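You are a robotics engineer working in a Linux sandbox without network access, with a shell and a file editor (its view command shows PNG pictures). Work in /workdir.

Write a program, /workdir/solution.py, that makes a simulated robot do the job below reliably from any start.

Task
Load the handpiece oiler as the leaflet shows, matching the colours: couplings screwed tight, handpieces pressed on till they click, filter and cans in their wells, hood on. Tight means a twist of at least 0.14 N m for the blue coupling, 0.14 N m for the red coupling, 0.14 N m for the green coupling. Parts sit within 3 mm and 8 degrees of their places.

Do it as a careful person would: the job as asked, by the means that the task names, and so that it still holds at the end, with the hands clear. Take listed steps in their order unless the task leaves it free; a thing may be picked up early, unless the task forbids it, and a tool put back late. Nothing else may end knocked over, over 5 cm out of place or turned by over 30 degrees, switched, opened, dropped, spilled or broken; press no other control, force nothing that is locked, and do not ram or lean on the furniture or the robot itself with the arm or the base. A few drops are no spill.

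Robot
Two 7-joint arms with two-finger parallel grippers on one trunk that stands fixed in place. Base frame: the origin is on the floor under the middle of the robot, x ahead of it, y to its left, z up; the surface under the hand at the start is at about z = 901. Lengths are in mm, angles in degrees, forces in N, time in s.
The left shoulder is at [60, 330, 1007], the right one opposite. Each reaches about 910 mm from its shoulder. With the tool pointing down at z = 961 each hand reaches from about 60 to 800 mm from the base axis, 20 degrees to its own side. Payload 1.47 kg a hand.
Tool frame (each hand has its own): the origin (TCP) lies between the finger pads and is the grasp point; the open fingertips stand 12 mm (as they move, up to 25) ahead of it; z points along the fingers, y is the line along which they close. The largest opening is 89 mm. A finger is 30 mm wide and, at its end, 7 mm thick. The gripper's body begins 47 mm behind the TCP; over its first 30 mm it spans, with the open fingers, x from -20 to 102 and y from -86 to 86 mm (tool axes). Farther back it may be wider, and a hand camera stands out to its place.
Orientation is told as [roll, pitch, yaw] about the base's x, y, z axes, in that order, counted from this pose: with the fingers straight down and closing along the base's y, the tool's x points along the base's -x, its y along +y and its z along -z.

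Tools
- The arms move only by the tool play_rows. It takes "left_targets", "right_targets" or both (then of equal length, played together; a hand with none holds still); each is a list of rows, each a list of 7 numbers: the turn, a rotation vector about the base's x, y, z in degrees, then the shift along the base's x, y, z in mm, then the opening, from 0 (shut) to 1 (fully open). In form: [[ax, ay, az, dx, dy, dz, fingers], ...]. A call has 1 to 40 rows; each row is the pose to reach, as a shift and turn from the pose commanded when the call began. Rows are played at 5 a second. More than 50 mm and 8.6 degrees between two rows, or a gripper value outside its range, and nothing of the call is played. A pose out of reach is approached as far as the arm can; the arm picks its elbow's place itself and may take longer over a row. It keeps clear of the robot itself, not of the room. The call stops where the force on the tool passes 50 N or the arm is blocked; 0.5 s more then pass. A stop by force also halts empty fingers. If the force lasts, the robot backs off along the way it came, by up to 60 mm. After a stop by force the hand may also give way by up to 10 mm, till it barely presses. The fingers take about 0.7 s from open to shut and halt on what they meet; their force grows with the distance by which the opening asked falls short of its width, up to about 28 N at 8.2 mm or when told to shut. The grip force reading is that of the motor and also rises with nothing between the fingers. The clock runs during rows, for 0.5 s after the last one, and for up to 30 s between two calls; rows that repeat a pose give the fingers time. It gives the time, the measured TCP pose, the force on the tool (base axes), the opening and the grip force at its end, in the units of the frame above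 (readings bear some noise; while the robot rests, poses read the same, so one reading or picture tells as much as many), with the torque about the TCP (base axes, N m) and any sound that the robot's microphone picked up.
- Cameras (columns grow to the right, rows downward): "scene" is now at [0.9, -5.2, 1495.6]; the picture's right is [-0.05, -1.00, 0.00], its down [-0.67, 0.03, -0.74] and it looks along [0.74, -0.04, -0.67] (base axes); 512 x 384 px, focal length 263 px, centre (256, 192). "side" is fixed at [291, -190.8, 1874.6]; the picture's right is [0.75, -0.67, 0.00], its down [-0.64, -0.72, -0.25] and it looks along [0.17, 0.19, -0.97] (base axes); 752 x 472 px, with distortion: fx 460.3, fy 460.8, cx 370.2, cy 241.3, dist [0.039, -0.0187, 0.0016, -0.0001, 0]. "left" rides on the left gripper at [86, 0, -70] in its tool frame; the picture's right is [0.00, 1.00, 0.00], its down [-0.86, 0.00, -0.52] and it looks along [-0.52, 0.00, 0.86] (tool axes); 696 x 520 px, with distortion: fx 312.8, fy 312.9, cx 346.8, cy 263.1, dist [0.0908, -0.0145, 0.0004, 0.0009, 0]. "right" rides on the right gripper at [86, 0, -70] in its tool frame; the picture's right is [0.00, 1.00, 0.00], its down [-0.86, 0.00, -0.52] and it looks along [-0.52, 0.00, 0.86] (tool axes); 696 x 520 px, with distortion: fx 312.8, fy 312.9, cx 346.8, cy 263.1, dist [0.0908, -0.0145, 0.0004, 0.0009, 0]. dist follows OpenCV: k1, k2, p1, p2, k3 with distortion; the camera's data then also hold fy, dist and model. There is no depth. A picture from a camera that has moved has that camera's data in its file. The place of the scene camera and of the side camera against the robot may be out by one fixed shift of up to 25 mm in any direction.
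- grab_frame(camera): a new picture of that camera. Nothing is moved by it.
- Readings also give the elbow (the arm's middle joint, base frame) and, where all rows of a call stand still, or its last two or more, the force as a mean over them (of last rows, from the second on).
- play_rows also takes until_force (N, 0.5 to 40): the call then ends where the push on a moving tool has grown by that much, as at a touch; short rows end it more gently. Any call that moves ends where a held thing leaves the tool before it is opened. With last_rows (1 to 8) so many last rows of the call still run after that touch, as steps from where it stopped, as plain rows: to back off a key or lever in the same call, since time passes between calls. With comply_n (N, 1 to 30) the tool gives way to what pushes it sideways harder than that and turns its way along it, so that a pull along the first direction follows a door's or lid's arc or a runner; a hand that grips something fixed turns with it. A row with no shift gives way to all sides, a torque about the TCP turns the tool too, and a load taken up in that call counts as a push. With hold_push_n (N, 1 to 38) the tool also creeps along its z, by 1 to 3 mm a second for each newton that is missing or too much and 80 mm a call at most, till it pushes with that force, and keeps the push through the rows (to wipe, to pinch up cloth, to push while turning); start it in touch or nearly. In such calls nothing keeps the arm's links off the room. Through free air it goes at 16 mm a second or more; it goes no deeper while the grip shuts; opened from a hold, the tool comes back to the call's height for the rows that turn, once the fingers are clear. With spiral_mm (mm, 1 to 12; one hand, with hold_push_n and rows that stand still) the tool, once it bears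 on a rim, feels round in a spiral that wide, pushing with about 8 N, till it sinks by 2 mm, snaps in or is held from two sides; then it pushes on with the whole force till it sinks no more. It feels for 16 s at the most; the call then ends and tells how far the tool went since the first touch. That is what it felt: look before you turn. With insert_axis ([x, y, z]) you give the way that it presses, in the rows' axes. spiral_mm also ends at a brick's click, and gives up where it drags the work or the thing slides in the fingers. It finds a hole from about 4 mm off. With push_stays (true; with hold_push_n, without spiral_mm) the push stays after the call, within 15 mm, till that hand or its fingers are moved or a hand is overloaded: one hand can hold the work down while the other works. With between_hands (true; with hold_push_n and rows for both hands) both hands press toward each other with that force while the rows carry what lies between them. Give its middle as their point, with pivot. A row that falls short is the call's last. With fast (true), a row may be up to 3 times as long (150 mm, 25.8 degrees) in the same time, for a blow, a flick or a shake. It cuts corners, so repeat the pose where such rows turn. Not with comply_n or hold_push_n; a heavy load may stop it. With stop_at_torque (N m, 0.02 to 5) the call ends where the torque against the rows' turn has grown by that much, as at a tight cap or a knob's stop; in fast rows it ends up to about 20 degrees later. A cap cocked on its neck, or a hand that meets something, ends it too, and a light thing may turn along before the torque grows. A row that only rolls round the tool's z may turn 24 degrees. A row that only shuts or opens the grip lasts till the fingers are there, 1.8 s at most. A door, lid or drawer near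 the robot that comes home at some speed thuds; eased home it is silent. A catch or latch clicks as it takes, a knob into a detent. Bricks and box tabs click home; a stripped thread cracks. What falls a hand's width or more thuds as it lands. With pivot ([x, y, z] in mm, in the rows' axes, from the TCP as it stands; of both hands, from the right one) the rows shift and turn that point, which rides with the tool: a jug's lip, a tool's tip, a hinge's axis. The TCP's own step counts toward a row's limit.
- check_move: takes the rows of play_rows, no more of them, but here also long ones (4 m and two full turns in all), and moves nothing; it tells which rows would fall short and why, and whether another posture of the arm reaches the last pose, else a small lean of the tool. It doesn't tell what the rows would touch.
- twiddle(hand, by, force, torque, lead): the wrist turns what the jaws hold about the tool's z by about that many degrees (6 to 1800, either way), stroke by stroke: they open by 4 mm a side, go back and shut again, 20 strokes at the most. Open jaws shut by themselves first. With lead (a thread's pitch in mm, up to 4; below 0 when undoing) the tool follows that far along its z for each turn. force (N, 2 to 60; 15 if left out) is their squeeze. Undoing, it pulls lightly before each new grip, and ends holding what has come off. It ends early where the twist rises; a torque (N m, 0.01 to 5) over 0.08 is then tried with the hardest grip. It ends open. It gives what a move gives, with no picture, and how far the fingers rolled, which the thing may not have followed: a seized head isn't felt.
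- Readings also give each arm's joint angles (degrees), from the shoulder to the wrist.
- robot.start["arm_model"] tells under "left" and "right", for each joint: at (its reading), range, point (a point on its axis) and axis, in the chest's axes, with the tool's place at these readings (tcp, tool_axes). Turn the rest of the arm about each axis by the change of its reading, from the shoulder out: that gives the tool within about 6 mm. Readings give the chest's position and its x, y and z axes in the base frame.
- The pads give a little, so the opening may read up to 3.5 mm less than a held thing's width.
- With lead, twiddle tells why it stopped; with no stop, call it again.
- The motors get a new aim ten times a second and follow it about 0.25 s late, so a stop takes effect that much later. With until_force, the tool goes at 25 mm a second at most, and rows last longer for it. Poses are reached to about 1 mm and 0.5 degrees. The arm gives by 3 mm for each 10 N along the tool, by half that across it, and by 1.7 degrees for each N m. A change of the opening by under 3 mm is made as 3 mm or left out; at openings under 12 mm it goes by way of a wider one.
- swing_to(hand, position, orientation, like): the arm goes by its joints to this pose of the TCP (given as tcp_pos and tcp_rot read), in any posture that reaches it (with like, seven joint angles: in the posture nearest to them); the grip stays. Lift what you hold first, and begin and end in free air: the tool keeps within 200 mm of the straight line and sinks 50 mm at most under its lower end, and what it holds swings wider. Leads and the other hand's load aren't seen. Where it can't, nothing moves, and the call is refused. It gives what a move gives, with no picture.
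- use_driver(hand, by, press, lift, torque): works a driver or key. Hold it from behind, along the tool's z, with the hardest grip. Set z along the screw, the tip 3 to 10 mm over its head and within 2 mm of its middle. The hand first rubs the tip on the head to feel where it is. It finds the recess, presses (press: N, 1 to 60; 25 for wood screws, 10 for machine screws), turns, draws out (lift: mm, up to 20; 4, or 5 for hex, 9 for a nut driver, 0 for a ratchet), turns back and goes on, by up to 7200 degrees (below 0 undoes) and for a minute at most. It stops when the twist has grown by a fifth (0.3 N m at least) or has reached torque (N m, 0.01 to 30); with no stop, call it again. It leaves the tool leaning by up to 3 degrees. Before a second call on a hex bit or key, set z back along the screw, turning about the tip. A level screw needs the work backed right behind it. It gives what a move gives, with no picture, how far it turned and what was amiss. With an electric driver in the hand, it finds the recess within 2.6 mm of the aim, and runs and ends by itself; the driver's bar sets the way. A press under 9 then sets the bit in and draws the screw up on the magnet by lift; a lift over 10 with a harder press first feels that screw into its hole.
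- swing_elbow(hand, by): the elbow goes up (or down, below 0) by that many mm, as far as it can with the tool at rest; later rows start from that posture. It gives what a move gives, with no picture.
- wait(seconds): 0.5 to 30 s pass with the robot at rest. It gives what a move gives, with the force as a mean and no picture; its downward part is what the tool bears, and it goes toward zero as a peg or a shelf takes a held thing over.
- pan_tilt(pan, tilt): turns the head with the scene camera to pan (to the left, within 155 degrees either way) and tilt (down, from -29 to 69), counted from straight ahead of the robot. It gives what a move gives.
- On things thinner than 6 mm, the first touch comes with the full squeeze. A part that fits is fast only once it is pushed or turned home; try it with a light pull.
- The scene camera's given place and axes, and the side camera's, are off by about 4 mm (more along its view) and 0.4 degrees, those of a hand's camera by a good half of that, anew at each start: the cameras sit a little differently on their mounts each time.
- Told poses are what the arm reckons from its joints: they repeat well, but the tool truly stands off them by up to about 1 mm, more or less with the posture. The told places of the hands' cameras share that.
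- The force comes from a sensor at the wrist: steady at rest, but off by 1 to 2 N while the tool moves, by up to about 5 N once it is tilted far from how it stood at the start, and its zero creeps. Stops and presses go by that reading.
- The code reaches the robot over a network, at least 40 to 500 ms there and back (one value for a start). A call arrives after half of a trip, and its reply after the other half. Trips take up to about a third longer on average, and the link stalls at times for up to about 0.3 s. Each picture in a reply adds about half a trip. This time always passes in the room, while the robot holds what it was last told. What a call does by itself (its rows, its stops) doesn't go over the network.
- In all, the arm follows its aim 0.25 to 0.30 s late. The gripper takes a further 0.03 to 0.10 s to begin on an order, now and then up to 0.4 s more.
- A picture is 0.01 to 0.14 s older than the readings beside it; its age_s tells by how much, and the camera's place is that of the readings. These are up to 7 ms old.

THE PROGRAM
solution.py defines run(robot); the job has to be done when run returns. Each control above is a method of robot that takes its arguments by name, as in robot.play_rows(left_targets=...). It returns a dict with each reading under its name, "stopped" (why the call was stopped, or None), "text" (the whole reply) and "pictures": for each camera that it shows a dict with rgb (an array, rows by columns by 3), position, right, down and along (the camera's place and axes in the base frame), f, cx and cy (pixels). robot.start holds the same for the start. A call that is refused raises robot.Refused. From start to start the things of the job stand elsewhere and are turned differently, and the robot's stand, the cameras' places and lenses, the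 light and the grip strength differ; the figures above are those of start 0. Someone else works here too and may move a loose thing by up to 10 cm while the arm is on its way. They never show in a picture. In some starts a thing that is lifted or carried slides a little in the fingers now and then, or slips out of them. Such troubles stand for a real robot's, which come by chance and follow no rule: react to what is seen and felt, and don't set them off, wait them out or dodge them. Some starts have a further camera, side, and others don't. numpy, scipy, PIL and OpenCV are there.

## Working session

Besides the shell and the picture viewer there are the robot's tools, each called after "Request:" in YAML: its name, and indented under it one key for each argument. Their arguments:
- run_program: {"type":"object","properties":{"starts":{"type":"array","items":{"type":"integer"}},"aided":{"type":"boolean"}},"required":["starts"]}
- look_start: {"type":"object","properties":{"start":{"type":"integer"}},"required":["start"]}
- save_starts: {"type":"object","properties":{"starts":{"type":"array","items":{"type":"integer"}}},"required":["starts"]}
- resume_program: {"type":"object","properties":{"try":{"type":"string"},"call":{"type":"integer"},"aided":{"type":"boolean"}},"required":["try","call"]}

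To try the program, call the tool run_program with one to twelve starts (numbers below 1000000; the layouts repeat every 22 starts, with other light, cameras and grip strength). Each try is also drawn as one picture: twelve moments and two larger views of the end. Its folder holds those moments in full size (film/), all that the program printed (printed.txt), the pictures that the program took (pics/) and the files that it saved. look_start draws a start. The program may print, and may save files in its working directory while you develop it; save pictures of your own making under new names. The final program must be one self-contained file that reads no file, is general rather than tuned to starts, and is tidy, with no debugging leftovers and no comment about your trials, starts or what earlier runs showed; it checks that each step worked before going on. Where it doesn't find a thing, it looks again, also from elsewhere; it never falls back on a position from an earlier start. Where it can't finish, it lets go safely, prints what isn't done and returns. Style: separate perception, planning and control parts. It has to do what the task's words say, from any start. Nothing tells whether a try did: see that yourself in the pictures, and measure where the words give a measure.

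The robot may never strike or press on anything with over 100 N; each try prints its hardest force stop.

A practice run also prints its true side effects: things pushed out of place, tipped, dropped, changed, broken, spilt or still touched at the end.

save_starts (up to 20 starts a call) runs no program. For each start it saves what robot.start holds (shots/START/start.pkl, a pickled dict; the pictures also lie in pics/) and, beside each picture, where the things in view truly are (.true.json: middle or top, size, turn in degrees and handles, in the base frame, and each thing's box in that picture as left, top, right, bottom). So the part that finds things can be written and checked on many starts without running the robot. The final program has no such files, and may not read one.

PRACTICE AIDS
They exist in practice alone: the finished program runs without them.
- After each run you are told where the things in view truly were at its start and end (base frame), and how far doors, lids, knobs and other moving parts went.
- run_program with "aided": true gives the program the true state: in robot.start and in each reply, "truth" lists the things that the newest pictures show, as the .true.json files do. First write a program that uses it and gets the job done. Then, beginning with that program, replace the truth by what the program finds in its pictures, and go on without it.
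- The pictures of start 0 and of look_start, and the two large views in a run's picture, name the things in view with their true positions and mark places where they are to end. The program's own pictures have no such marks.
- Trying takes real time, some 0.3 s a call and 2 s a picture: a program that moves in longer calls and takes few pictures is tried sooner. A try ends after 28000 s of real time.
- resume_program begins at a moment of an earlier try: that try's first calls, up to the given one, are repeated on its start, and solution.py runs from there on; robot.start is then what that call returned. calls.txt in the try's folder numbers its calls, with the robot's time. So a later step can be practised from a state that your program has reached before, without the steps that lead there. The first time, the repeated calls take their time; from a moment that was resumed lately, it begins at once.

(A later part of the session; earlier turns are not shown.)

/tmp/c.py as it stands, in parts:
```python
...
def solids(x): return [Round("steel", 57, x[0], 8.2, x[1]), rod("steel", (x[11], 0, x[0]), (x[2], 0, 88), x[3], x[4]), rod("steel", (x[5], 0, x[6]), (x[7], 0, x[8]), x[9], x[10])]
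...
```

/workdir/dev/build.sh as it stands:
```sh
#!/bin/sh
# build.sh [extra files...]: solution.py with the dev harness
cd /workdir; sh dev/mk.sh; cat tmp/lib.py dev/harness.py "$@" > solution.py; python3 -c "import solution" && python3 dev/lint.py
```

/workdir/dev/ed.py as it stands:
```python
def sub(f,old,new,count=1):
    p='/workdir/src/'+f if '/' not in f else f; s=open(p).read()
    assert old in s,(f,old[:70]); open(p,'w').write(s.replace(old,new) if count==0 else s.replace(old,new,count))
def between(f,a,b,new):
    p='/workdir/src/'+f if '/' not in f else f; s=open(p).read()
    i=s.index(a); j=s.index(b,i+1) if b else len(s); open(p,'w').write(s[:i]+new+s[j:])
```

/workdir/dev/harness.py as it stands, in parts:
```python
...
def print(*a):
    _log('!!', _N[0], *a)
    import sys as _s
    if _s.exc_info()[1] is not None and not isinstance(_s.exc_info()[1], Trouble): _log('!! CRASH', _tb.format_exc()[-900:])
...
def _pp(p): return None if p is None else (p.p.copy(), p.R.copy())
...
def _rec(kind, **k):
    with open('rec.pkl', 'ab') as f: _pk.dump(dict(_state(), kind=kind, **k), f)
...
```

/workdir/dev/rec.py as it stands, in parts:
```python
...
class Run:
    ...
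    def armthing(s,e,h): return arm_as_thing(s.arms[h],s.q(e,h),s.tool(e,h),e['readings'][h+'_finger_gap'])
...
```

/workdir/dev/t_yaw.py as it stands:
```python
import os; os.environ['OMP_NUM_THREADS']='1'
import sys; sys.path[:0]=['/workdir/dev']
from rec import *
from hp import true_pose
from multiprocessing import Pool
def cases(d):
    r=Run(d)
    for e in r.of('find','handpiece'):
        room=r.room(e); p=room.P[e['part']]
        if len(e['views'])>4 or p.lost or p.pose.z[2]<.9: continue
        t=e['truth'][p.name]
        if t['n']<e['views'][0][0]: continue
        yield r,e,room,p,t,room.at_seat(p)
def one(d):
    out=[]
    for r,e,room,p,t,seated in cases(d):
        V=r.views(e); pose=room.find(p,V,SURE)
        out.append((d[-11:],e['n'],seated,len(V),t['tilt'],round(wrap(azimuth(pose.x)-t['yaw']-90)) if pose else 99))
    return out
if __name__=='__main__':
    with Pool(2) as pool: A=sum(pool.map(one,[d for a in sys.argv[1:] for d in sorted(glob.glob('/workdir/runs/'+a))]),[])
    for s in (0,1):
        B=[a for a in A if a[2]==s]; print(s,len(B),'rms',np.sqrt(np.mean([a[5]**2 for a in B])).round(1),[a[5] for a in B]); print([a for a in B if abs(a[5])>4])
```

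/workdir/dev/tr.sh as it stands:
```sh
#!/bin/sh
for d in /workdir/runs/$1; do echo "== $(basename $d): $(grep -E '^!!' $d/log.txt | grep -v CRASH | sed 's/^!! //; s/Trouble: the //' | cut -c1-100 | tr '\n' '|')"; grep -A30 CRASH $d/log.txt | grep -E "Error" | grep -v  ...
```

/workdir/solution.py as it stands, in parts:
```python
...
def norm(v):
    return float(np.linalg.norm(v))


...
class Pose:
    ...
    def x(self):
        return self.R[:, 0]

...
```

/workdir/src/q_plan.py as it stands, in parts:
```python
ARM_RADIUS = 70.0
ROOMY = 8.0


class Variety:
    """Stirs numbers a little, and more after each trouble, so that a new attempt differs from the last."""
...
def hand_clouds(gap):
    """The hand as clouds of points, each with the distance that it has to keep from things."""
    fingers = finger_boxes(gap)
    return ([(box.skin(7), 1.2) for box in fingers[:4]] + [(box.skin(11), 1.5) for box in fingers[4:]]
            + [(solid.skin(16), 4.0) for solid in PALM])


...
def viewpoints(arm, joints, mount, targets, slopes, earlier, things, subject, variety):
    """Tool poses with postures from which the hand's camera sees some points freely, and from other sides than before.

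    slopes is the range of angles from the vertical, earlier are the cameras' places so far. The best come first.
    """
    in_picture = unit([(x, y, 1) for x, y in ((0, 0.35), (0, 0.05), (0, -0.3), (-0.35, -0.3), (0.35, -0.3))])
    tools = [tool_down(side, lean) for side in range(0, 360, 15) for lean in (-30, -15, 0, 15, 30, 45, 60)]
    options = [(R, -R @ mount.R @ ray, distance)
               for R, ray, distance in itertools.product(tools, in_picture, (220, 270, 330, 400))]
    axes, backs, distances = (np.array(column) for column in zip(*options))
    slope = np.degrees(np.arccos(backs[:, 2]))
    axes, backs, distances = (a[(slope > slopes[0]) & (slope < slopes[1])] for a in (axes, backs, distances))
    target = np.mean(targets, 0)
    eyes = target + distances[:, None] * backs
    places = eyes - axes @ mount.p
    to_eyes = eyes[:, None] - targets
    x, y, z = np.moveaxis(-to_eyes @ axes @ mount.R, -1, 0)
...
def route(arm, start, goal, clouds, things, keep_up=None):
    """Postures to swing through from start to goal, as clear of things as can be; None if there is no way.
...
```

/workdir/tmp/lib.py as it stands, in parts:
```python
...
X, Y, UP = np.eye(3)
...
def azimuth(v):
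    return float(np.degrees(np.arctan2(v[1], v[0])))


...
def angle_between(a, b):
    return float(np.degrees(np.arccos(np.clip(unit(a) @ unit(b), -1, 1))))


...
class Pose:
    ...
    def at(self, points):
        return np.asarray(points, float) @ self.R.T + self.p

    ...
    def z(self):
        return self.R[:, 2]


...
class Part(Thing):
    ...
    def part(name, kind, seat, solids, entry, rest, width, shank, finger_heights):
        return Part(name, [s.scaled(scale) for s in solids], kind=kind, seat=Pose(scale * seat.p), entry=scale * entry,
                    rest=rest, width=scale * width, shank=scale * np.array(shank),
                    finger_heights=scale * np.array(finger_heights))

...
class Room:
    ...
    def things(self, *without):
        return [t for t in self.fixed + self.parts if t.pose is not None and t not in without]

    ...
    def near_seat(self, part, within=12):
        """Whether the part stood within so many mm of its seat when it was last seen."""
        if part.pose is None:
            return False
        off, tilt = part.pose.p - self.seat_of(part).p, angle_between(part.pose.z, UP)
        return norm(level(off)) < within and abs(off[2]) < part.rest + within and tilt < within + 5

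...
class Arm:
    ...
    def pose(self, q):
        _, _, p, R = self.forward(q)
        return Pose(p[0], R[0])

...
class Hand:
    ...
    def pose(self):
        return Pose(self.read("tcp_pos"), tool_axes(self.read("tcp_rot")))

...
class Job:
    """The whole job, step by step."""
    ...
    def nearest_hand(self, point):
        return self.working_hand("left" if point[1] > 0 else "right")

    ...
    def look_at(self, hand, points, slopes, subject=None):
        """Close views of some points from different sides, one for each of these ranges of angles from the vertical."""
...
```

```bash
cd /workdir && cp solution.py tmp/final_019.py && cat > dev/score.py <<'EOF'
import sys,numpy as np
# per line: start, oiler turn, then x y z of oil, cleaner, filter, hood(+turn), blue c, blue h(+turn), red c, red h(+turn), green c, green h(+turn)
for l in sys.stdin:
    a=list(map(float,l.split())); s,t=a[:2]; a=a[2:]; P=[];T=[]
    for k in(0,0,0,1,0,1,0,1,0,1): P.append(a[:3]); T+=a[3:3+k]; a=a[3+k:]
    P=np.array(P); c,n=np.cos(np.radians(t+90)),np.sin(np.radians(t+90)); L=P@np.array([[c,-n,0],[n,c,0],[0,0,1]])
    M=np.array([[52,64,96],[52,-64,96],[52,0,66],[-38,0,112.5],[-38,58,62.7],[-34.5,58,109.4],[-38,0,62.7],[-34.5,0,109.4],[-38,-58,62.7],[-34.5,-58,109.4]])
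    A=np.column_stack([M.ravel(),np.tile(np.eye(3),(10,1))]); x=np.linalg.lstsq(A,L.ravel(),rcond=None)[0]; r=np.linalg.norm((L.ravel()-A@x).reshape(10,3),axis=1)
    print(int(s),'scale %.2f'%x[0],'worst off %.1f mm'%r.max(),'turns',[int((T[0]-t+90)%180-90)]+[int(u-t) for u in T[1:]])
EOF
python3 dev/score.py <<'EOF'
110 -95 656 -10 998 647 -129 998 652 -69 971 568 -63 1014 -95 572 -9 967 576 -10 1011 -95 568 -63 967 571 -63 1011 -93 564 -117 967 567 -117 1011 -91
113 -89 644 103 1018 648 -33 1018 646 35 986 550 33 1036 -89 549 95 982 553 95 1032 -89 550 33 982 554 34 1032 -84 551 -28 982 555 -28 1032 -86
119 -104 713 -62 1013 680 -192 1013 697 -128 982 605 -104 1030 -104 620 -46 978 624 -46 1027 -103 605 -104 978 609 -105 1027 -102 591 -163 978 594 -164 1027 -102
121 -82 674 -3 1003 691 -138 1003 682 -71 971 588 -84 1021 -82 580 -23 968 583 -22 1017 -83 588 -84 968 591 -83 1017 -80 596 -145 968 600 -144 1017 -79
123 -100 711 -56 1013 688 -181 1013 700 -118 983 613 -103 1029 -100 622 -47 980 626 -47 1026 -101 612 -103 980 616 -104 1026 -100 602 -160 980 606 -160 1026 -99
124 -98 723 -38 1008 705 -165 1008 714 -102 978 625 -89 1025 -98 633 -31 975 636 -32 1022 -99 625 -89 975 628 -89 1022 -96 616 -147 975 620 -147 1022 -95
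125 -84 635 234 1001 648 109 1001 642 171 972 554 162 1017 -84 548 218 969 551 218 1014 -85 554 162 969 558 162 1014 -85 560 106 969 564 106 1014 -87
128 -103 714 32 1010 686 -93 1010 700 -32 980 611 -12 1026 -103 624 45 976 627 45 1023 -102 611 -11 976 615 -12 1023 -98 599 -68 976 602 -69 1023 -99
129 -100 694 -134 1009 671 -257 1009 682 -196 980 595 -180 1025 -100 606 -124 977 609 -125 1022 -102 596 -180 977 599 -181 1022 -99 585 -236 977 589 -236 1022 -99
130 -85 666 130 1005 677 -4 1005 672 65 974 578 56 1022 -85 572 117 970 576 117 1019 -88 577 56 970 581 56 1019 -87 582 -5 970 586 -4 1019 -84
134 -87 657 134 992 663 11 992 660 73 963 573 69 1008 -87 570 124 960 574 125 1005 -87 573 68 960 576 69 1005 -87 576 12 960 579 13 1005 -83
142 -81 655 147 1001 674 22 1001 665 85 971 577 71 1017 -81 568 128 968 571 129 1014 -80 577 71 968 580 72 1014 -81 586 14 968 589 15 1014 -88
EOF
ls runs/019_start130; tail -3 runs/019_start130/calls.txt
```

```text
110 scale 0.93 worst off 1.3 mm turns [0, 0, 2, 4]
113 scale 1.06 worst off 0.9 mm turns [0, 0, 5, 3]
119 scale 1.05 worst off 1.1 mm turns [0, 1, 2, 2]
121 scale 1.06 worst off 1.1 mm turns [0, -1, 2, 3]
123 scale 0.99 worst off 0.9 mm turns [0, -1, 0, 1]
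124 scale 1.00 worst off 0.6 mm turns [0, -1, 2, 3]
125 scale 0.98 worst off 0.9 mm turns [0, -1, -1, -3]
128 scale 1.01 worst off 1.5 mm turns [0, 1, 5, 4]
129 scale 0.98 worst off 1.0 mm turns [0, -2, 1, 1]
130 scale 1.05 worst off 1.2 mm turns [0, -3, -2, 1]
134 scale 0.97 worst off 0.8 mm turns [0, 0, 0, 4]
142 scale 0.99 worst off 0.8 mm turns [0, 1, 0, -7]
calls.txt
film
film.png
pics
printed.txt
solution.py
936 2104.9 s grab_frame
937 2107.6 s swing_to
938 2109.8 s swing_to
```

View /workdir/runs/019_start130/film.png

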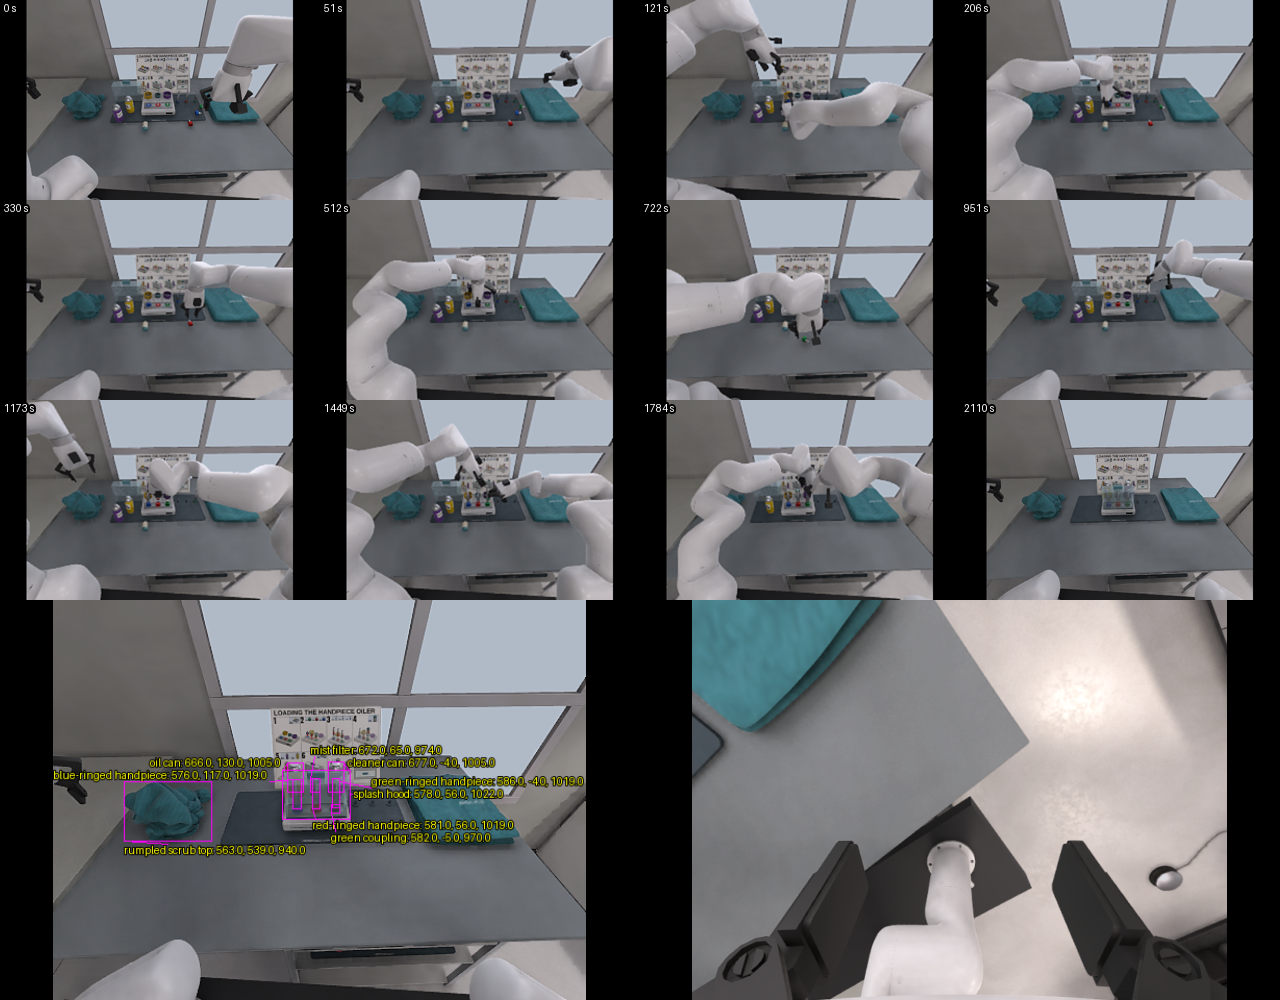

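```bash
cd /workdir && cat > tmp/e.py <<'EOF'
import sys; sys.path[:0]=['/workdir/dev']
from ed import *
sub('q_plan.py','''in_picture, (220, 270, 330, 400))]''','''in_picture, VIEW_DISTANCES)]''')
sub('q_plan.py','''ROOMY = 8.0
''','''ROOMY = 8.0
VIEW_DISTANCES = (220, 270, 330, 400)
''')
EOF
python3 tmp/e.py; cat > dev/extra.py <<'EOF'
MOST_TROUBLES = 12
_loc = Job.locate
def _locate(self, part):
    global VIEW_DISTANCES
    _loc(self, part)
    if part.kind == 'handpiece' and part.pose.z[2] > .9 and (part.fastened or not self.room.near_seat(part)):
        hand = self.nearest_hand(part.centre); head = part.pose.at(part.solids[-1].middle)
        far = self.look_at(hand, [head], [(0, 45)] * 4, part)
        keep = VIEW_DISTANCES; VIEW_DISTANCES = (150, 175, 220)
        try: near = self.look_at(hand, [head], [(0, 35)] * 3 + [(35, 65)] * 3, part)
        finally: VIEW_DISTANCES = keep
        _rec('extra', part=part.name, far=[(v.n, _pp(v.camera)) for v in far], near=[(v.n, _pp(v.camera)) for v in near])
Job.locate = _locate
EOF
sh dev/build.sh dev/extra.py; cat > tmp/x.py <<'EOF'
import sys; sys.path[:0]=['/workdir/dev']
from t_yaw import *
for d in sorted(glob.glob('/workdir/runs/018_*'))[:2]:
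    for r,e,room,p,t,seated in cases(d):
        side=r.pic[e['views'][0][0]][0]['cam']; oth='left' if side=='right' else 'right'
        lib.VIEW_DISTANCES=(150,175,220); head=p.pose.at(p.solids[-1].middle); eyes=[]; o=[]; q=r.q(e,side); m=P(e['hands'][side]['mount']); th=room.things()+[r.armthing(e,oth)]
        for sl in [(0, 35)] * 3 + [(35, 65)] * 3:
            v=viewpoints(r.arms[side],q,m,np.array([head]),sl,eyes,th,p,Variety())
            if v:
                w=route(r.arms[side],q,v[0][1],hand_clouds(89),th)
                q=v[0][1]; c=(v[0][0]@m).p; eyes.append(c); o.append('%d/%d/%d:%d'%(norm(c-head),angle_between(c-head,UP),azimuth(c-head),len(w or [])))
        print(seated,o)
EOF
python3 tmp/x.py
```

```text
lint done
False ['149/23/-8:1', '150/34/154:1', '150/33/75:1', '150/63/-89:2', '175/63/-149:2', '150/47/-124:1']
True ['149/0/136:1', '149/33/-44:1', '150/34/-109:1', '149/63/165:1', '149/63/60:2', '150/50/15:1']
True ['149/0/136:1', '149/33/-44:1', '150/34/-109:1', '149/63/165:1', '149/63/60:2', '150/50/15:1']
False ['149/23/21:1', '150/34/-175:1', '150/33/105:1', '150/48/-74:1', '150/47/-124:1', '150/44/-149:1']
True ['150/14/75:1', '150/34/-145:1', '149/34/145:1', '149/48/-50:2', '150/50/90:2', '174/63/-179:1']
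True ['149/0/-162:1', '150/33/75:1', '150/34/139:1', '150/63/-59:1', '150/63/-134:1', '149/47/-94:1']
False ['150/23/-6:1', '150/34/-169:1', '149/33/-89:1', '149/63/90:1', '149/50/45:1', '149/48/135:1']
True ['150/23/68:1', '149/34/-79:1', '150/23/-173:1', '150/63/-134:1', '174/50/-14:2', '150/63/120:2']
True ['149/23/68:1', '149/34/-79:1', '149/23/-173:1', '150/63/-134:1', '174/50/-14:2', '150/63/120:2']
False ['149/14/60:1', '150/34/-145:1', '150/34/146:1', '175/64/-179:1', '149/64/-74:2', '149/49/-104:1']
True ['149/33/-150:1', '149/33/-15:1', '149/34/94:1', '175/50/44:1', '149/63/134:2', '150/47/160:1']
True ['149/34/-64:1', '149/34/64:1', '149/34/169:1', '149/63/119:1', '175/50/0:2', '149/63/-120:1']
False ['150/14/60:1', '149/34/-160:1', '149/34/135:1', '149/49/-74:1', '150/64/-119:1', '150/50/60:2']
True ['149/18/-122:1', '149/34/49:1', '175/33/-30:1', '174/63/164:1', '149/63/-135:1', '175/50/-90:1']
True ['149/18/-122:1', '149/34/49:1', '175/33/-30:1', '175/63/164:1', '149/63/-135:1', '174/50/-90:1']
False ['150/34/15:1', '150/34/-108:1', '149/24/143:1', '149/64/105:2', '149/64/-179:1', '150/47/154:1']
True ['149/33/-90:1', '149/34/145:1', '150/23/23:1', '149/63/-150:1', '149/63/89:2', '149/47/64:1']
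True ['149/33/-90:1', '149/34/145:1', '150/23/23:1', '149/63/-150:1', '149/63/89:2', '149/47/64:1']
```

Request:
run_program:
  starts: [59,142,130,113,200,201,202,205,207,212,214,217]
  aided: true

```text
start 59: the program ran to its end; ended at 1872 s after 973 calls; force stops 0; side effects: none; picture: runs/020_start59/film.png
truly, at the start (base frame, mm): oil can middle [538.0, 298.0, 964.0], turned 92.0 degrees; cleaner can middle [375.0, 509.0, 921.0], turned 15.0 degrees; mist filter middle [392.0, 298.0, 914.0], turned 97.0 degrees; splash hood middle [650.0, 378.0, 980.0], turned -84.0 degrees; blue coupling middle [487.0, -114.0, 912.0], turned -90.0 degrees; blue-ringed handpiece middle [641.0, 29.0, 958.0], turned -109.0 degrees; red coupling middle [434.0, 85.0, 910.0], turned -119.0 degrees; red-ringed handpiece middle [648.0, -29.0, 958.0], turned -84.0 degrees; green coupling middle [454.0, -30.0, 912.0], turned -83.0 degrees; green-ringed handpiece middle [654.0, -88.0, 958.0], turned -59.0 degrees; handpiece oiler middle [591.0, 166.0, 938.0], turned -84.0 degrees; handpiece board middle [585.0, 165.0, 914.0], turned -84.0 degrees
truly, at the end (base frame, mm): oil can middle [634.0, 233.0, 1001.0], turned 100.0 degrees; cleaner can middle [648.0, 109.0, 1001.0], turned -166.0 degrees; mist filter middle [642.0, 171.0, 972.0], turned -137.0 degrees; splash hood middle [554.0, 162.0, 1017.0], turned -84.0 degrees; blue coupling middle [548.0, 218.0, 969.0], turned -36.0 degrees; blue-ringed handpiece middle [551.0, 218.0, 1014.0], turned -83.0 degrees; red coupling middle [554.0, 162.0, 969.0], turned 151.0 degrees; red-ringed handpiece middle [557.0, 162.0, 1014.0], turned -83.0 degrees; green coupling middle [560.0, 105.0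, 969.0], turned -28.0 degrees; green-ringed handpiece middle [563.0, 106.0, 1014.0], turned -81.0 degrees; rumpled scrub top middle [525.0, 644.0, 942.0], its own corners (two of the hem, then the upper outer ends) [[546.0, 551.0, 903.0], [506.0, 652.0, 901.0], [664.0, 579.0, 911.0], [476.0, 568.0, 901.0]], the middle of its top edge [547.0, 757.0, 904.0], 12% lying open

start 142: the program ran to its end; ended at 2142 s after 1050 calls; force stops 0; side effects: none; picture: runs/020_start142/film.png
truly, at the start (base frame, mm): oil can middle [585.0, 210.0, 963.0], turned 4.0 degrees; cleaner can middle [437.0, 204.0, 956.0], turned -4.0 degrees; mist filter middle [400.0, 310.0, 913.0], turned -79.0 degrees; splash hood middle [661.0, 293.0, 980.0], turned -81.0 degrees; blue coupling middle [762.0, -133.0, 919.0], turned 95.0 degrees; blue-ringed handpiece middle [670.0, -57.0, 957.0], turned -106.0 degrees; red coupling middle [628.0, -163.0, 919.0], turned -143.0 degrees; red-ringed handpiece middle [679.0, -116.0, 957.0], turned -81.0 degrees; green coupling middle [438.0, 109.0, 911.0], turned -151.0 degrees; green-ringed handpiece middle [688.0, -174.0, 957.0], turned -56.0 degrees; handpiece oiler middle [614.0, 78.0, 937.0], turned -81.0 degrees; handpiece board middle [609.0, 77.0, 912.0], turned -81.0 degrees; folded scrub top middle [709.0, -393.0, 926.0]; folded scrub top middle [702.0, -389.0, 907.0]
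truly, at the end (base frame, mm): oil can middle [655.0, 148.0, 1001.0], turned -47.0 degrees; cleaner can middle [674.0, 22.0, 1001.0], turned -9.0 degrees; mist filter middle [665.0, 85.0, 971.0], turned -10.0 degrees; splash hood middle [577.0, 71.0, 1017.0], turned -81.0 degrees; blue coupling middle [568.0, 128.0, 968.0], turned 129.0 degrees; blue-ringed handpiece middle [571.0, 129.0, 1014.0], turned -80.0 degrees; red coupling middle [577.0, 71.0, 968.0], turned 96.0 degrees; red-ringed handpiece middle [580.0, 72.0, 1014.0], turned -76.0 degrees; green coupling middle [585.0, 15.0, 968.0], turned 57.0 degrees; green-ringed handpiece middle [589.0, 15.0, 1014.0], turned -84.0 degrees; rumpled scrub top middle [527.0, 551.0, 942.0], its own corners (two of the hem, then the upper outer ends) [[549.0, 460.0, 902.0], [506.0, 559.0, 900.0], [667.0, 492.0, 910.0], [478.0, 474.0, 899.0]], the middle of its top edge [541.0, 666.0, 903.0], 12% lying open

start 130: the program ran to its end; ended at 1999 s after 922 calls; force stops 0; side effects: none; picture: runs/020_start130/film.png
truly, at the start (base frame, mm): oil can middle [603.0, 290.0, 963.0], turned 140.0 degrees; cleaner can middle [526.0, 341.0, 963.0], turned 76.0 degrees; mist filter middle [521.0, 182.0, 933.0], turned 88.0 degrees; splash hood middle [730.0, 337.0, 979.0], turned -85.0 degrees; blue coupling middle [597.0, -150.0, 918.0], turned -86.0 degrees; blue-ringed handpiece middle [713.0, -32.0, 957.0], turned -110.0 degrees; red coupling middle [518.0, -66.0, 910.0], turned -5.0 degrees; red-ringed handpiece middle [718.0, -94.0, 957.0], turned -85.0 degrees; green coupling middle [654.0, -186.0, 918.0], turned -104.0 degrees; green-ringed handpiece middle [723.0, -157.0, 957.0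], turned -60.0 degrees; rumpled scrub top middle [609.0, 593.0, 940.0], its own corners (two of the hem, then the upper outer ends) [[625.0, 500.0, 900.0], [589.0, 602.0, 898.0], [744.0, 523.0, 908.0], [555.0, 519.0, 898.0]], the middle of its top edge [632.0, 706.0, 901.0], 12% lying open
truly, at the end (base frame, mm): oil can middle [710.0, 182.0, 1001.0], turned 130.0 degrees; cleaner can middle [721.0, 54.0, 1001.0], turned 51.0 degrees; mist filter middle [715.0, 118.0, 971.0], turned 93.0 degrees; splash hood middle [625.0, 110.0, 1017.0], turned -85.0 degrees; blue coupling middle [620.0, 168.0, 967.0], turned -142.0 degrees; blue-ringed handpiece middle [624.0, 168.0, 1014.0], turned -88.0 degrees; red coupling middle [625.0, 110.0, 967.0], turned -142.0 degrees; red-ringed handpiece middle [628.0, 110.0, 1014.0], turned -92.0 degrees; green coupling middle [630.0, 52.0, 967.0], turned -118.0 degrees; green-ringed handpiece middle [633.0, 53.0, 1014.0], turned -89.0 degrees; rumpled scrub top middle [609.0, 593.0, 940.0], its own corners (two of the hem, then the upper outer ends) [[625.0, 500.0, 900.0], [589.0, 602.0, 898.0], [744.0, 523.0, 908.0], [555.0, 519.0, 898.0]], the middle of its top edge [632.0, 706.0, 901.0], 12% lying open

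start 113: the program ran to its end; ended at 2460 s after 1333 calls; force stops 0; side effects: none; picture: runs/020_start113/film.png
truly, at the start (base frame, mm): oil can middle [579.0, 231.0, 977.0], turned -13.0 degrees; cleaner can middle [627.0, 415.0, 934.0], turned 4.0 degrees; mist filter middle [428.0, 308.0, 937.0], turned -5.0 degrees; splash hood middle [669.0, 249.0, 995.0], turned -89.0 degrees; blue coupling middle [748.0, -231.0, 921.0], turned 37.0 degrees; blue-ringed handpiece middle [628.0, -112.0, 971.0], turned -114.0 degrees; red coupling middle [420.0, 76.0, 921.0], turned -123.0 degrees; red-ringed handpiece middle [630.0, -174.0, 971.0], turned -89.0 degrees; green coupling middle [431.0, -39.0, 921.0], turned 78.0 degrees; green-ringed handpiece middle [630.0, -235.0, 971.0], turned -64.0 degrees; folded scrub top middle [619.0, -445.0, 936.0]; folded scrub top middle [612.0, -440.0, 917.0]; handpiece oiler middle [591.0, 34.0, 948.0], turned -89.0 degrees
truly, at the end (base frame, mm): oil can middle [579.0, 231.0, 977.0], turned -13.0 degrees; cleaner can middle [626.0, 411.0, 934.0], turned 6.0 degrees; mist filter middle [644.0, 36.0, 987.0], turned -36.0 degrees; splash hood middle [669.0, 249.0, 995.0], turned -89.0 degrees; blue coupling middle [549.0, 95.0, 982.0], turned -14.0 degrees; blue-ringed handpiece middle [552.0, 96.0, 1032.0], turned -88.0 degrees; red coupling middle [550.0, 34.0, 982.0], turned 92.0 degrees; red-ringed handpiece middle [553.0, 34.0, 1032.0], turned -86.0 degrees; green coupling middle [551.0, -28.0, 982.0], turned 111.0 degrees; green-ringed handpiece middle [554.0, -28.0, 1032.0], turned -87.0 degrees; rumpled scrub top middle [569.0, 517.0, 943.0], its own corners (two of the hem, then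 the upper outer ends) [[572.0, 416.0, 911.0], [549.0, 532.0, 909.0], [703.0, 444.0, 921.0], [501.0, 450.0, 908.0]], the middle of its top edge [602.0, 632.0, 911.0], 12% lying open; folded scrub top middle [619.0, -445.0, 936.0]; folded scrub top middle [612.0, -440.0, 917.0]

start 200: the program ran to its end; ended at 1988 s after 980 calls; force stops 0; side effects: none; picture: runs/020_start200/film.png
truly, at the start (base frame, mm): oil can middle [589.0, 228.0, 956.0], turned -87.0 degrees; cleaner can middle [605.0, 310.0, 956.0], turned 166.0 degrees; mist filter middle [749.0, 343.0, 919.0], turned 116.0 degrees; splash hood middle [678.0, 289.0, 971.0], turned -87.0 degrees; blue coupling middle [494.0, 44.0, 912.0], turned 73.0 degrees; blue-ringed handpiece middle [652.0, -75.0, 950.0], turned -112.0 degrees; red coupling middle [717.0, -211.0, 912.0], turned 50.0 degrees; red-ringed handpiece middle [656.0, -137.0, 950.0], turned -87.0 degrees; green coupling middle [765.0, -188.0, 904.0], turned -73.0 degrees; green-ringed handpiece middle [659.0, -199.0, 950.0], turned -62.0 degrees; rumpled scrub top middle [571.0, 551.0, 935.0], its own corners (two of the hem, then the upper outer ends) [[584.0, 457.0, 895.0], [551.0, 560.0, 893.0], [704.0, 478.0, 904.0], [515.0, 479.0, 893.0]], the middle of its top edge [597.0, 663.0, 896.0], 12% lying open; handpiece oiler middle [610.0, 70.0, 929.0], turned -87.0 degrees
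truly, at the end (base frame, mm): oil can middle [657.0, 135.0, 992.0], turned -83.0 degrees; cleaner can middle [664.0, 11.0, 992.0], turned 134.0 degrees; mist filter middle [660.0, 73.0, 963.0], turned 89.0 degrees; splash hood middle [573.0, 69.0, 1008.0], turned -87.0 degrees; blue coupling middle [570.0, 124.0, 960.0], turned -131.0 degrees; blue-ringed handpiece middle [573.0, 124.0, 1005.0], turned -88.0 degrees; red coupling middle [573.0, 68.0, 960.0], turned -157.0 degrees; red-ringed handpiece middle [577.0, 68.0, 1005.0], turned -86.0 degrees; green coupling middle [576.0, 12.0, 960.0], turned -116.0 degrees; green-ringed handpiece middle [580.0, 12.0, 1005.0], turned -86.0 degrees; rumpled scrub top middle [571.0, 551.0, 935.0], its own corners (two of the hem, then the upper outer ends) [[584.0, 457.0, 895.0], [551.0, 560.0, 893.0], [704.0, 478.0, 904.0], [515.0, 479.0, 893.0]], the middle of its top edge [597.0, 663.0, 896.0], 12% lying open

start 201: the program ran to its end; ended at 1744 s after 936 calls; force stops 0; side effects: none; picture: runs/020_start201/film.png
truly, at the start (base frame, mm): oil can middle [579.0, 231.0, 977.0], turned -13.0 degrees; cleaner can middle [627.0, 415.0, 934.0], turned 4.0 degrees; mist filter middle [428.0, 308.0, 937.0], turned -5.0 degrees; splash hood middle [669.0, 249.0, 995.0], turned -89.0 degrees; blue coupling middle [748.0, -231.0, 921.0], turned 37.0 degrees; blue-ringed handpiece middle [628.0, -112.0, 971.0], turned -114.0 degrees; red coupling middle [420.0, 76.0, 921.0], turned -123.0 degrees; red-ringed handpiece middle [630.0, -174.0, 971.0], turned -89.0 degrees; green coupling middle [431.0, -39.0, 921.0], turned 78.0 degrees; green-ringed handpiece middle [630.0, -235.0, 971.0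], turned -64.0 degrees; folded scrub top middle [619.0, -445.0, 936.0]; folded scrub top middle [612.0, -440.0, 917.0]; handpiece oiler middle [591.0, 34.0, 948.0], turned -89.0 degrees; handpiece board middle [585.0, 34.0, 922.0], turned -89.0 degrees
truly, at the end (base frame, mm): oil can middle [645.0, 103.0, 1018.0], turned -57.0 degrees; cleaner can middle [647.0, -34.0, 1018.0], turned 177.0 degrees; mist filter middle [646.0, 35.0, 986.0], turned -34.0 degrees; splash hood middle [550.0, 34.0, 1036.0], turned -89.0 degrees; blue coupling middle [549.0, 96.0, 982.0], turned -75.0 degrees; blue-ringed handpiece middle [552.0, 96.0, 1032.0], turned -88.0 degrees; red coupling middle [550.0, 34.0, 982.0], turned 86.0 degrees; red-ringed handpiece middle [553.0, 34.0, 1032.0], turned -87.0 degrees; green coupling middle [551.0, -28.0, 982.0], turned 95.0 degrees; green-ringed handpiece middle [554.0, -28.0, 1032.0], turned -85.0 degrees; rumpled scrub top middle [571.0, 516.0, 945.0], its own corners (two of the hem, then the upper outer ends) [[585.0, 417.0, 911.0], [550.0, 529.0, 909.0], [702.0, 443.0, 920.0], [511.0, 446.0, 908.0]], the middle of its top edge [601.0, 629.0, 912.0], 12% lying open; folded scrub top middle [619.0, -445.0, 936.0]; folded scrub top middle [612.0, -440.0, 917.0]

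start 202: the program ran to its end; ended at 1861 s after 961 calls; force stops 0; side effects: none; picture: runs/020_start202/film.png
truly, at the start (base frame, mm): oil can middle [601.0, 78.0, 961.0], turned 50.0 degrees; cleaner can middle [657.0, 155.0, 961.0], turned -2.0 degrees; mist filter middle [580.0, 184.0, 932.0], turned 25.0 degrees; splash hood middle [748.0, 122.0, 978.0], turned -92.0 degrees; blue coupling middle [556.0, -335.0, 918.0], turned -110.0 degrees; blue-ringed handpiece middle [689.0, -230.0, 956.0], turned -117.0 degrees; red coupling middle [574.0, -238.0, 918.0], turned -108.0 degrees; red-ringed handpiece middle [686.0, -290.0, 956.0], turned -92.0 degrees; green coupling middle [474.0, -180.0, 910.0], turned -18.0 degrees; green-ringed handpiece middle [684.0, -351.0, 956.0], turned -67.0 degrees; handpiece oiler middle [660.0, -84.0, 935.0], turned -92.0 degrees; handpiece board middle [654.0, -84.0, 911.0], turned -92.0 degrees
truly, at the end (base frame, mm): oil can middle [713.0, -24.0, 998.0], turned 48.0 degrees; cleaner can middle [708.0, -148.0, 998.0], turned -61.0 degrees; mist filter middle [711.0, -86.0, 969.0], turned 23.0 degrees; splash hood middle [623.0, -83.0, 1014.0], turned -92.0 degrees; blue coupling middle [625.0, -26.0, 966.0], turned -19.0 degrees; blue-ringed handpiece middle [629.0, -26.0, 1011.0], turned -92.0 degrees; red coupling middle [623.0, -83.0, 966.0], turned -23.0 degrees; red-ringed handpiece middle [626.0, -83.0, 1011.0], turned -92.0 degrees; green coupling middle [621.0, -139.0, 966.0], turned 56.0 degrees; green-ringed handpiece middle [624.0, -139.0, 1011.0], turned -89.0 degrees

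start 205: the program ran to its end; ended at 1703 s after 895 calls; force stops 0; side effects: none; picture: runs/020_start205/film.png
truly, at the start (base frame, mm): oil can middle [649.0, 108.0, 964.0], turned 14.0 degrees; cleaner can middle [487.0, 209.0, 956.0], turned 141.0 degrees; mist filter middle [468.0, -125.0, 914.0], turned -93.0 degrees; splash hood middle [730.0, 140.0, 980.0], turned -92.0 degrees; blue coupling middle [513.0, -344.0, 920.0], turned 156.0 degrees; blue-ringed handpiece middle [673.0, -213.0, 958.0], turned -117.0 degrees; red coupling middle [479.0, -59.0, 912.0], turned 65.0 degrees; red-ringed handpiece middle [671.0, -274.0, 958.0], turned -92.0 degrees; green coupling middle [525.0, -3.0, 920.0], turned 27.0 degrees; green-ringed handpiece middle [669.0, -334.0, 958.0], turned -67.0 degrees; handpiece oiler middle [643.0, -67.0, 938.0], turned -92.0 degrees; handpiece board middle [637.0, -67.0, 913.0], turned -92.0 degrees
truly, at the end (base frame, mm): oil can middle [696.0, -6.0, 1002.0], turned -3.0 degrees; cleaner can middle [692.0, -132.0, 1002.0], turned 110.0 degrees; mist filter middle [694.0, -69.0, 972.0], turned -132.0 degrees; splash hood middle [605.0, -67.0, 1018.0], turned -92.0 degrees; blue coupling middle [607.0, -9.0, 969.0], turned -38.0 degrees; blue-ringed handpiece middle [610.0, -9.0, 1015.0], turned -90.0 degrees; red coupling middle [605.0, -66.0, 969.0], turned -20.0 degrees; red-ringed handpiece middle [608.0, -66.0, 1015.0], turned -91.0 degrees; green coupling middle [603.0, -124.0, 969.0], turned 54.0 degrees; green-ringed handpiece middle [607.0, -123.0, 1015.0], turned -88.0 degrees; rumpled scrub top middle [645.0, 414.0, 943.0], its own corners (two of the hem, then the upper outer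 ends) [[650.0, 320.0, 903.0], [626.0, 426.0, 901.0], [771.0, 330.0, 911.0], [583.0, 347.0, 900.0]], the middle of its top edge [680.0, 524.0, 904.0], 12% lying open; folded scrub top middle [648.0, -548.0, 927.0]; folded scrub top middle [642.0, -542.0, 908.0]

start 207: the program ran to its end; ended at 1816 s after 932 calls; force stops 0; side effects: none; picture: runs/020_start207/film.png
truly, at the start (base frame, mm): oil can middle [621.0, 48.0, 973.0], turned -79.0 degrees; cleaner can middle [681.0, 109.0, 973.0], turned 42.0 degrees; mist filter middle [605.0, 158.0, 942.0], turned 16.0 degrees; splash hood middle [771.0, 61.0, 990.0], turned -104.0 degrees; blue coupling middle [468.0, -255.0, 926.0], turned -158.0 degrees; blue-ringed handpiece middle [644.0, -257.0, 966.0], turned -129.0 degrees; red coupling middle [514.0, 5.0, 918.0], turned 11.0 degrees; red-ringed handpiece middle [630.0, -313.0, 966.0], turned -104.0 degrees; green coupling middle [425.0, -341.0, 918.0], turned -44.0 degrees; green-ringed handpiece middle [615.0, -368.0, 966.0], turned -79.0 degrees
truly, at the end (base frame, mm): oil can middle [713.0, -62.0, 1013.0], turned -78.0 degrees; cleaner can middle [681.0, -192.0, 1013.0], turned 13.0 degrees; mist filter middle [697.0, -128.0, 981.0], turned 47.0 degrees; splash hood middle [606.0, -105.0, 1030.0], turned -104.0 degrees; blue coupling middle [621.0, -46.0, 978.0], turned 172.0 degrees; blue-ringed handpiece middle [624.0, -46.0, 1027.0], turned -103.0 degrees; red coupling middle [606.0, -104.0, 978.0], turned 50.0 degrees; red-ringed handpiece middle [609.0, -105.0, 1027.0], turned -103.0 degrees; green coupling middle [591.0, -163.0, 978.0], turned 153.0 degrees; green-ringed handpiece middle [594.0, -164.0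, 1027.0], turned -105.0 degrees; folded scrub top middle [546.0, -584.0, 933.0]; folded scrub top middle [542.0, -577.0, 914.0]

start 212: the program ran to its end; ended at 1672 s after 901 calls; force stops 0; side effects: none; picture: runs/020_start212/film.png
truly, at the start (base frame, mm): oil can middle [648.0, 108.0, 970.0], turned -103.0 degrees; cleaner can middle [576.0, 155.0, 970.0], turned -148.0 degrees; mist filter middle [465.0, -123.0, 919.0], turned 82.0 degrees; splash hood middle [776.0, 106.0, 987.0], turned -98.0 degrees; blue coupling middle [710.0, -348.0, 925.0], turned 122.0 degrees; blue-ringed handpiece middle [678.0, -246.0, 964.0], turned -123.0 degrees; red coupling middle [550.0, -325.0, 925.0], turned -3.0 degrees; red-ringed handpiece middle [669.0, -307.0, 964.0], turned -98.0 degrees; green coupling middle [472.0, -282.0, 915.0], turned 133.0 degrees; green-ringed handpiece middle [660.0, -368.0, 964.0], turned -73.0 degrees; handpiece oiler middle [663.0, -94.0, 943.0], turned -98.0 degrees; handpiece board middle [657.0, -94.0, 918.0], turned -98.0 degrees
truly, at the end (base frame, mm): oil can middle [724.0, -39.0, 1008.0], turned -111.0 degrees; cleaner can middle [705.0, -165.0, 1008.0], turned 175.0 degrees; mist filter middle [714.0, -102.0, 979.0], turned 5.0 degrees; splash hood middle [625.0, -90.0, 1025.0], turned -98.0 degrees; blue coupling middle [633.0, -31.0, 975.0], turned -48.0 degrees; blue-ringed handpiece middle [637.0, -32.0, 1022.0], turned -99.0 degrees; red coupling middle [625.0, -89.0, 975.0], turned -144.0 degrees; red-ringed handpiece middle [628.0, -90.0, 1022.0], turned -99.0 degrees; green coupling middle [617.0, -147.0, 975.0], turned -23.0 degrees; green-ringed handpiece middle [620.0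, -147.0, 1022.0], turned -99.0 degrees; folded scrub top middle [616.0, -572.0, 932.0]; folded scrub top middle [610.0, -566.0, 913.0]

start 214: the program ran to its end; ended at 2308 s after 1048 calls; force stops 0; side effects: none; picture: runs/020_start214/film.png
truly, at the start (base frame, mm): oil can middle [532.0, 160.0, 975.0], turned -162.0 degrees; cleaner can middle [357.0, 225.0, 930.0], turned 91.0 degrees; mist filter middle [481.0, -101.0, 944.0], turned -109.0 degrees; splash hood middle [670.0, 227.0, 992.0], turned -87.0 degrees; blue coupling middle [585.0, -232.0, 928.0], turned 162.0 degrees; blue-ringed handpiece middle [642.0, -135.0, 968.0], turned -112.0 degrees; red coupling middle [504.0, -166.0, 928.0], turned -49.0 degrees; red-ringed handpiece middle [645.0, -196.0, 968.0], turned -87.0 degrees; green coupling middle [467.0, -281.0, 921.0], turned 130.0 degrees; green-ringed handpiece middle [648.0, -257.0, 968.0], turned -62.0 degrees; handpiece oiler middle [598.0, 10.0, 947.0], turned -87.0 degrees
truly, at the end (base frame, mm): oil can middle [648.0, 79.0, 1014.0], turned -174.0 degrees; cleaner can middle [655.0, -53.0, 1014.0], turned 134.0 degrees; mist filter middle [652.0, 13.0, 983.0], turned -76.0 degrees; splash hood middle [558.0, 8.0, 1031.0], turned -87.0 degrees; blue coupling middle [555.0, 67.0, 980.0], turned 164.0 degrees; blue-ringed handpiece middle [559.0, 67.0, 1028.0], turned -89.0 degrees; red coupling middle [559.0, 8.0, 980.0], turned 162.0 degrees; red-ringed handpiece middle [562.0, 8.0, 1028.0], turned -87.0 degrees; green coupling middle [562.0, -52.0, 980.0], turned 145.0 degrees; green-ringed handpiece middle [565.0, -52.0, 1028.0], turned -87.0 degrees; rumpled scrub top middle [559.0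, 490.0, 951.0], its own corners (two of the hem, then the upper outer ends) [[572.0, 397.0, 911.0], [539.0, 500.0, 909.0], [692.0, 417.0, 919.0], [503.0, 418.0, 908.0]], the middle of its top edge [585.0, 602.0, 912.0], 12% lying open; folded scrub top middle [644.0, -468.0, 936.0]; folded scrub top middle [638.0, -463.0, 917.0]

start 217: the program ran to its end; ended at 1939 s after 1016 calls; force stops 0; side effects: none; picture: runs/020_start217/film.png
truly, at the start (base frame, mm): oil can middle [613.0, 36.0, 972.0], turned -158.0 degrees; cleaner can middle [481.0, -88.0, 964.0], turned -50.0 degrees; mist filter middle [465.0, -184.0, 935.0], turned 64.0 degrees; splash hood middle [750.0, 1.0, 988.0], turned -100.0 degrees; blue coupling middle [450.0, -259.0, 920.0], turned -95.0 degrees; blue-ringed handpiece middle [642.0, -332.0, 966.0], turned -125.0 degrees; red coupling middle [676.0, -485.0, 928.0], turned -103.0 degrees; red-ringed handpiece middle [631.0, -390.0, 966.0], turned -100.0 degrees; green coupling middle [564.0, -416.0, 928.0], turned 37.0 degrees; green-ringed handpiece middle [620.0, -448.0, 966.0], turned -75.0 degrees; handpiece oiler middle [632.0, -187.0, 946.0], turned -100.0 degrees; handpiece board middle [626.0, -186.0, 922.0], turned -100.0 degrees
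truly, at the end (base frame, mm): oil can middle [693.0, -134.0, 1009.0], turned -27.0 degrees; cleaner can middle [671.0, -257.0, 1009.0], turned -75.0 degrees; mist filter middle [681.0, -196.0, 980.0], turned 60.0 degrees; splash hood middle [595.0, -180.0, 1025.0], turned -100.0 degrees; blue coupling middle [606.0, -124.0, 977.0], turned 142.0 degrees; blue-ringed handpiece middle [609.0, -125.0, 1022.0], turned -102.0 degrees; red coupling middle [595.0, -180.0, 977.0], turned 135.0 degrees; red-ringed handpiece middle [599.0, -180.0, 1022.0], turned -98.0 degrees; green coupling middle [585.0, -236.0, 977.0], turned -177.0 degrees; green-ringed handpiece middle [588.0, -236.0, 1022.0], turned -100.0 degrees; folded scrub top middle [566.0, -662.0, 936.0]; folded scrub top middle [561.0, -656.0, 917.0]
```

```bash
cd /workdir; ls; ls tries | tail -30; sh dev/tr.sh '020_*' | head -150
```

```text
dev
pics
runs
shots
solution.py
src
start0
tmp
== 020_start113: 230 green coupling slipped out of the fingers.|841 left hand has no free way.|891 cleaner can isn't where it was.|938 cleaner can isn't where it was.|985 cleaner can isn't where it was.|1033 cleaner can isn't where it was.|1084 left hand has no free way.|1135 cleaner can isn't where it was.|1182 cleaner can isn't where it was.|1232 fingers met something on their way to the cleaner can.|1281 left hand has no free way.|1331 cleaner can isn't where it was.|1333 Not loaded: cleaner can, oil can, splash hood.|1333 calls 1333 sim 2460 s real 4937 s cpu 426 done 7|
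== 020_start130: 922 The oiler is loaded.|922 calls 922 sim 1999 s real 2643 s cpu 204 done 10|
== 020_start142: 237 green coupling slipped out of the fingers.|287 green coupling slipped out of the fingers.|1050 The oiler is loaded.|1050 calls 1050 sim 2142 s real 2781 s cpu 249 done 10|
== 020_start200: 980 The oiler is loaded.|980 calls 980 sim 1988 s real 2608 s cpu 224 done 10|
== 020_start201: 936 The oiler is loaded.|936 calls 936 sim 1744 s real 2692 s cpu 205 done 10|
== 020_start202: 771 cleaner can slipped out of the fingers.|961 The oiler is loaded.|961 calls 961 sim 1861 s real 2577 s cpu 210 done 10|
== 020_start205: 895 The oiler is loaded.|895 calls 895 sim 1703 s real 2304 s cpu 199 done 10|
== 020_start207: 128 red coupling isn't where it was.|932 The oiler is loaded.|932 calls 932 sim 1816 s real 2484 s cpu 211 done 10|
== 020_start212: 901 The oiler is loaded.|901 calls 901 sim 1672 s real 2323 s cpu 198 done 10|
== 020_start214: 867 cleaner can doesn't go into its place.|1048 The oiler is loaded.|1048 calls 1048 sim 2307 s real 3032 s cpu 231 done 10|
== 020_start217: 869 oil can slipped out of the fingers.|1016 The oiler is loaded.|1016 calls 1016 sim 1939 s real 2677 s cpu 261 done 10|
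== 020_start59: 973 The oiler is loaded.|973 calls 973 sim 1872 s real 2569 s cpu 229 done 10|ls: cannot access 'tries': No such file or directory
```

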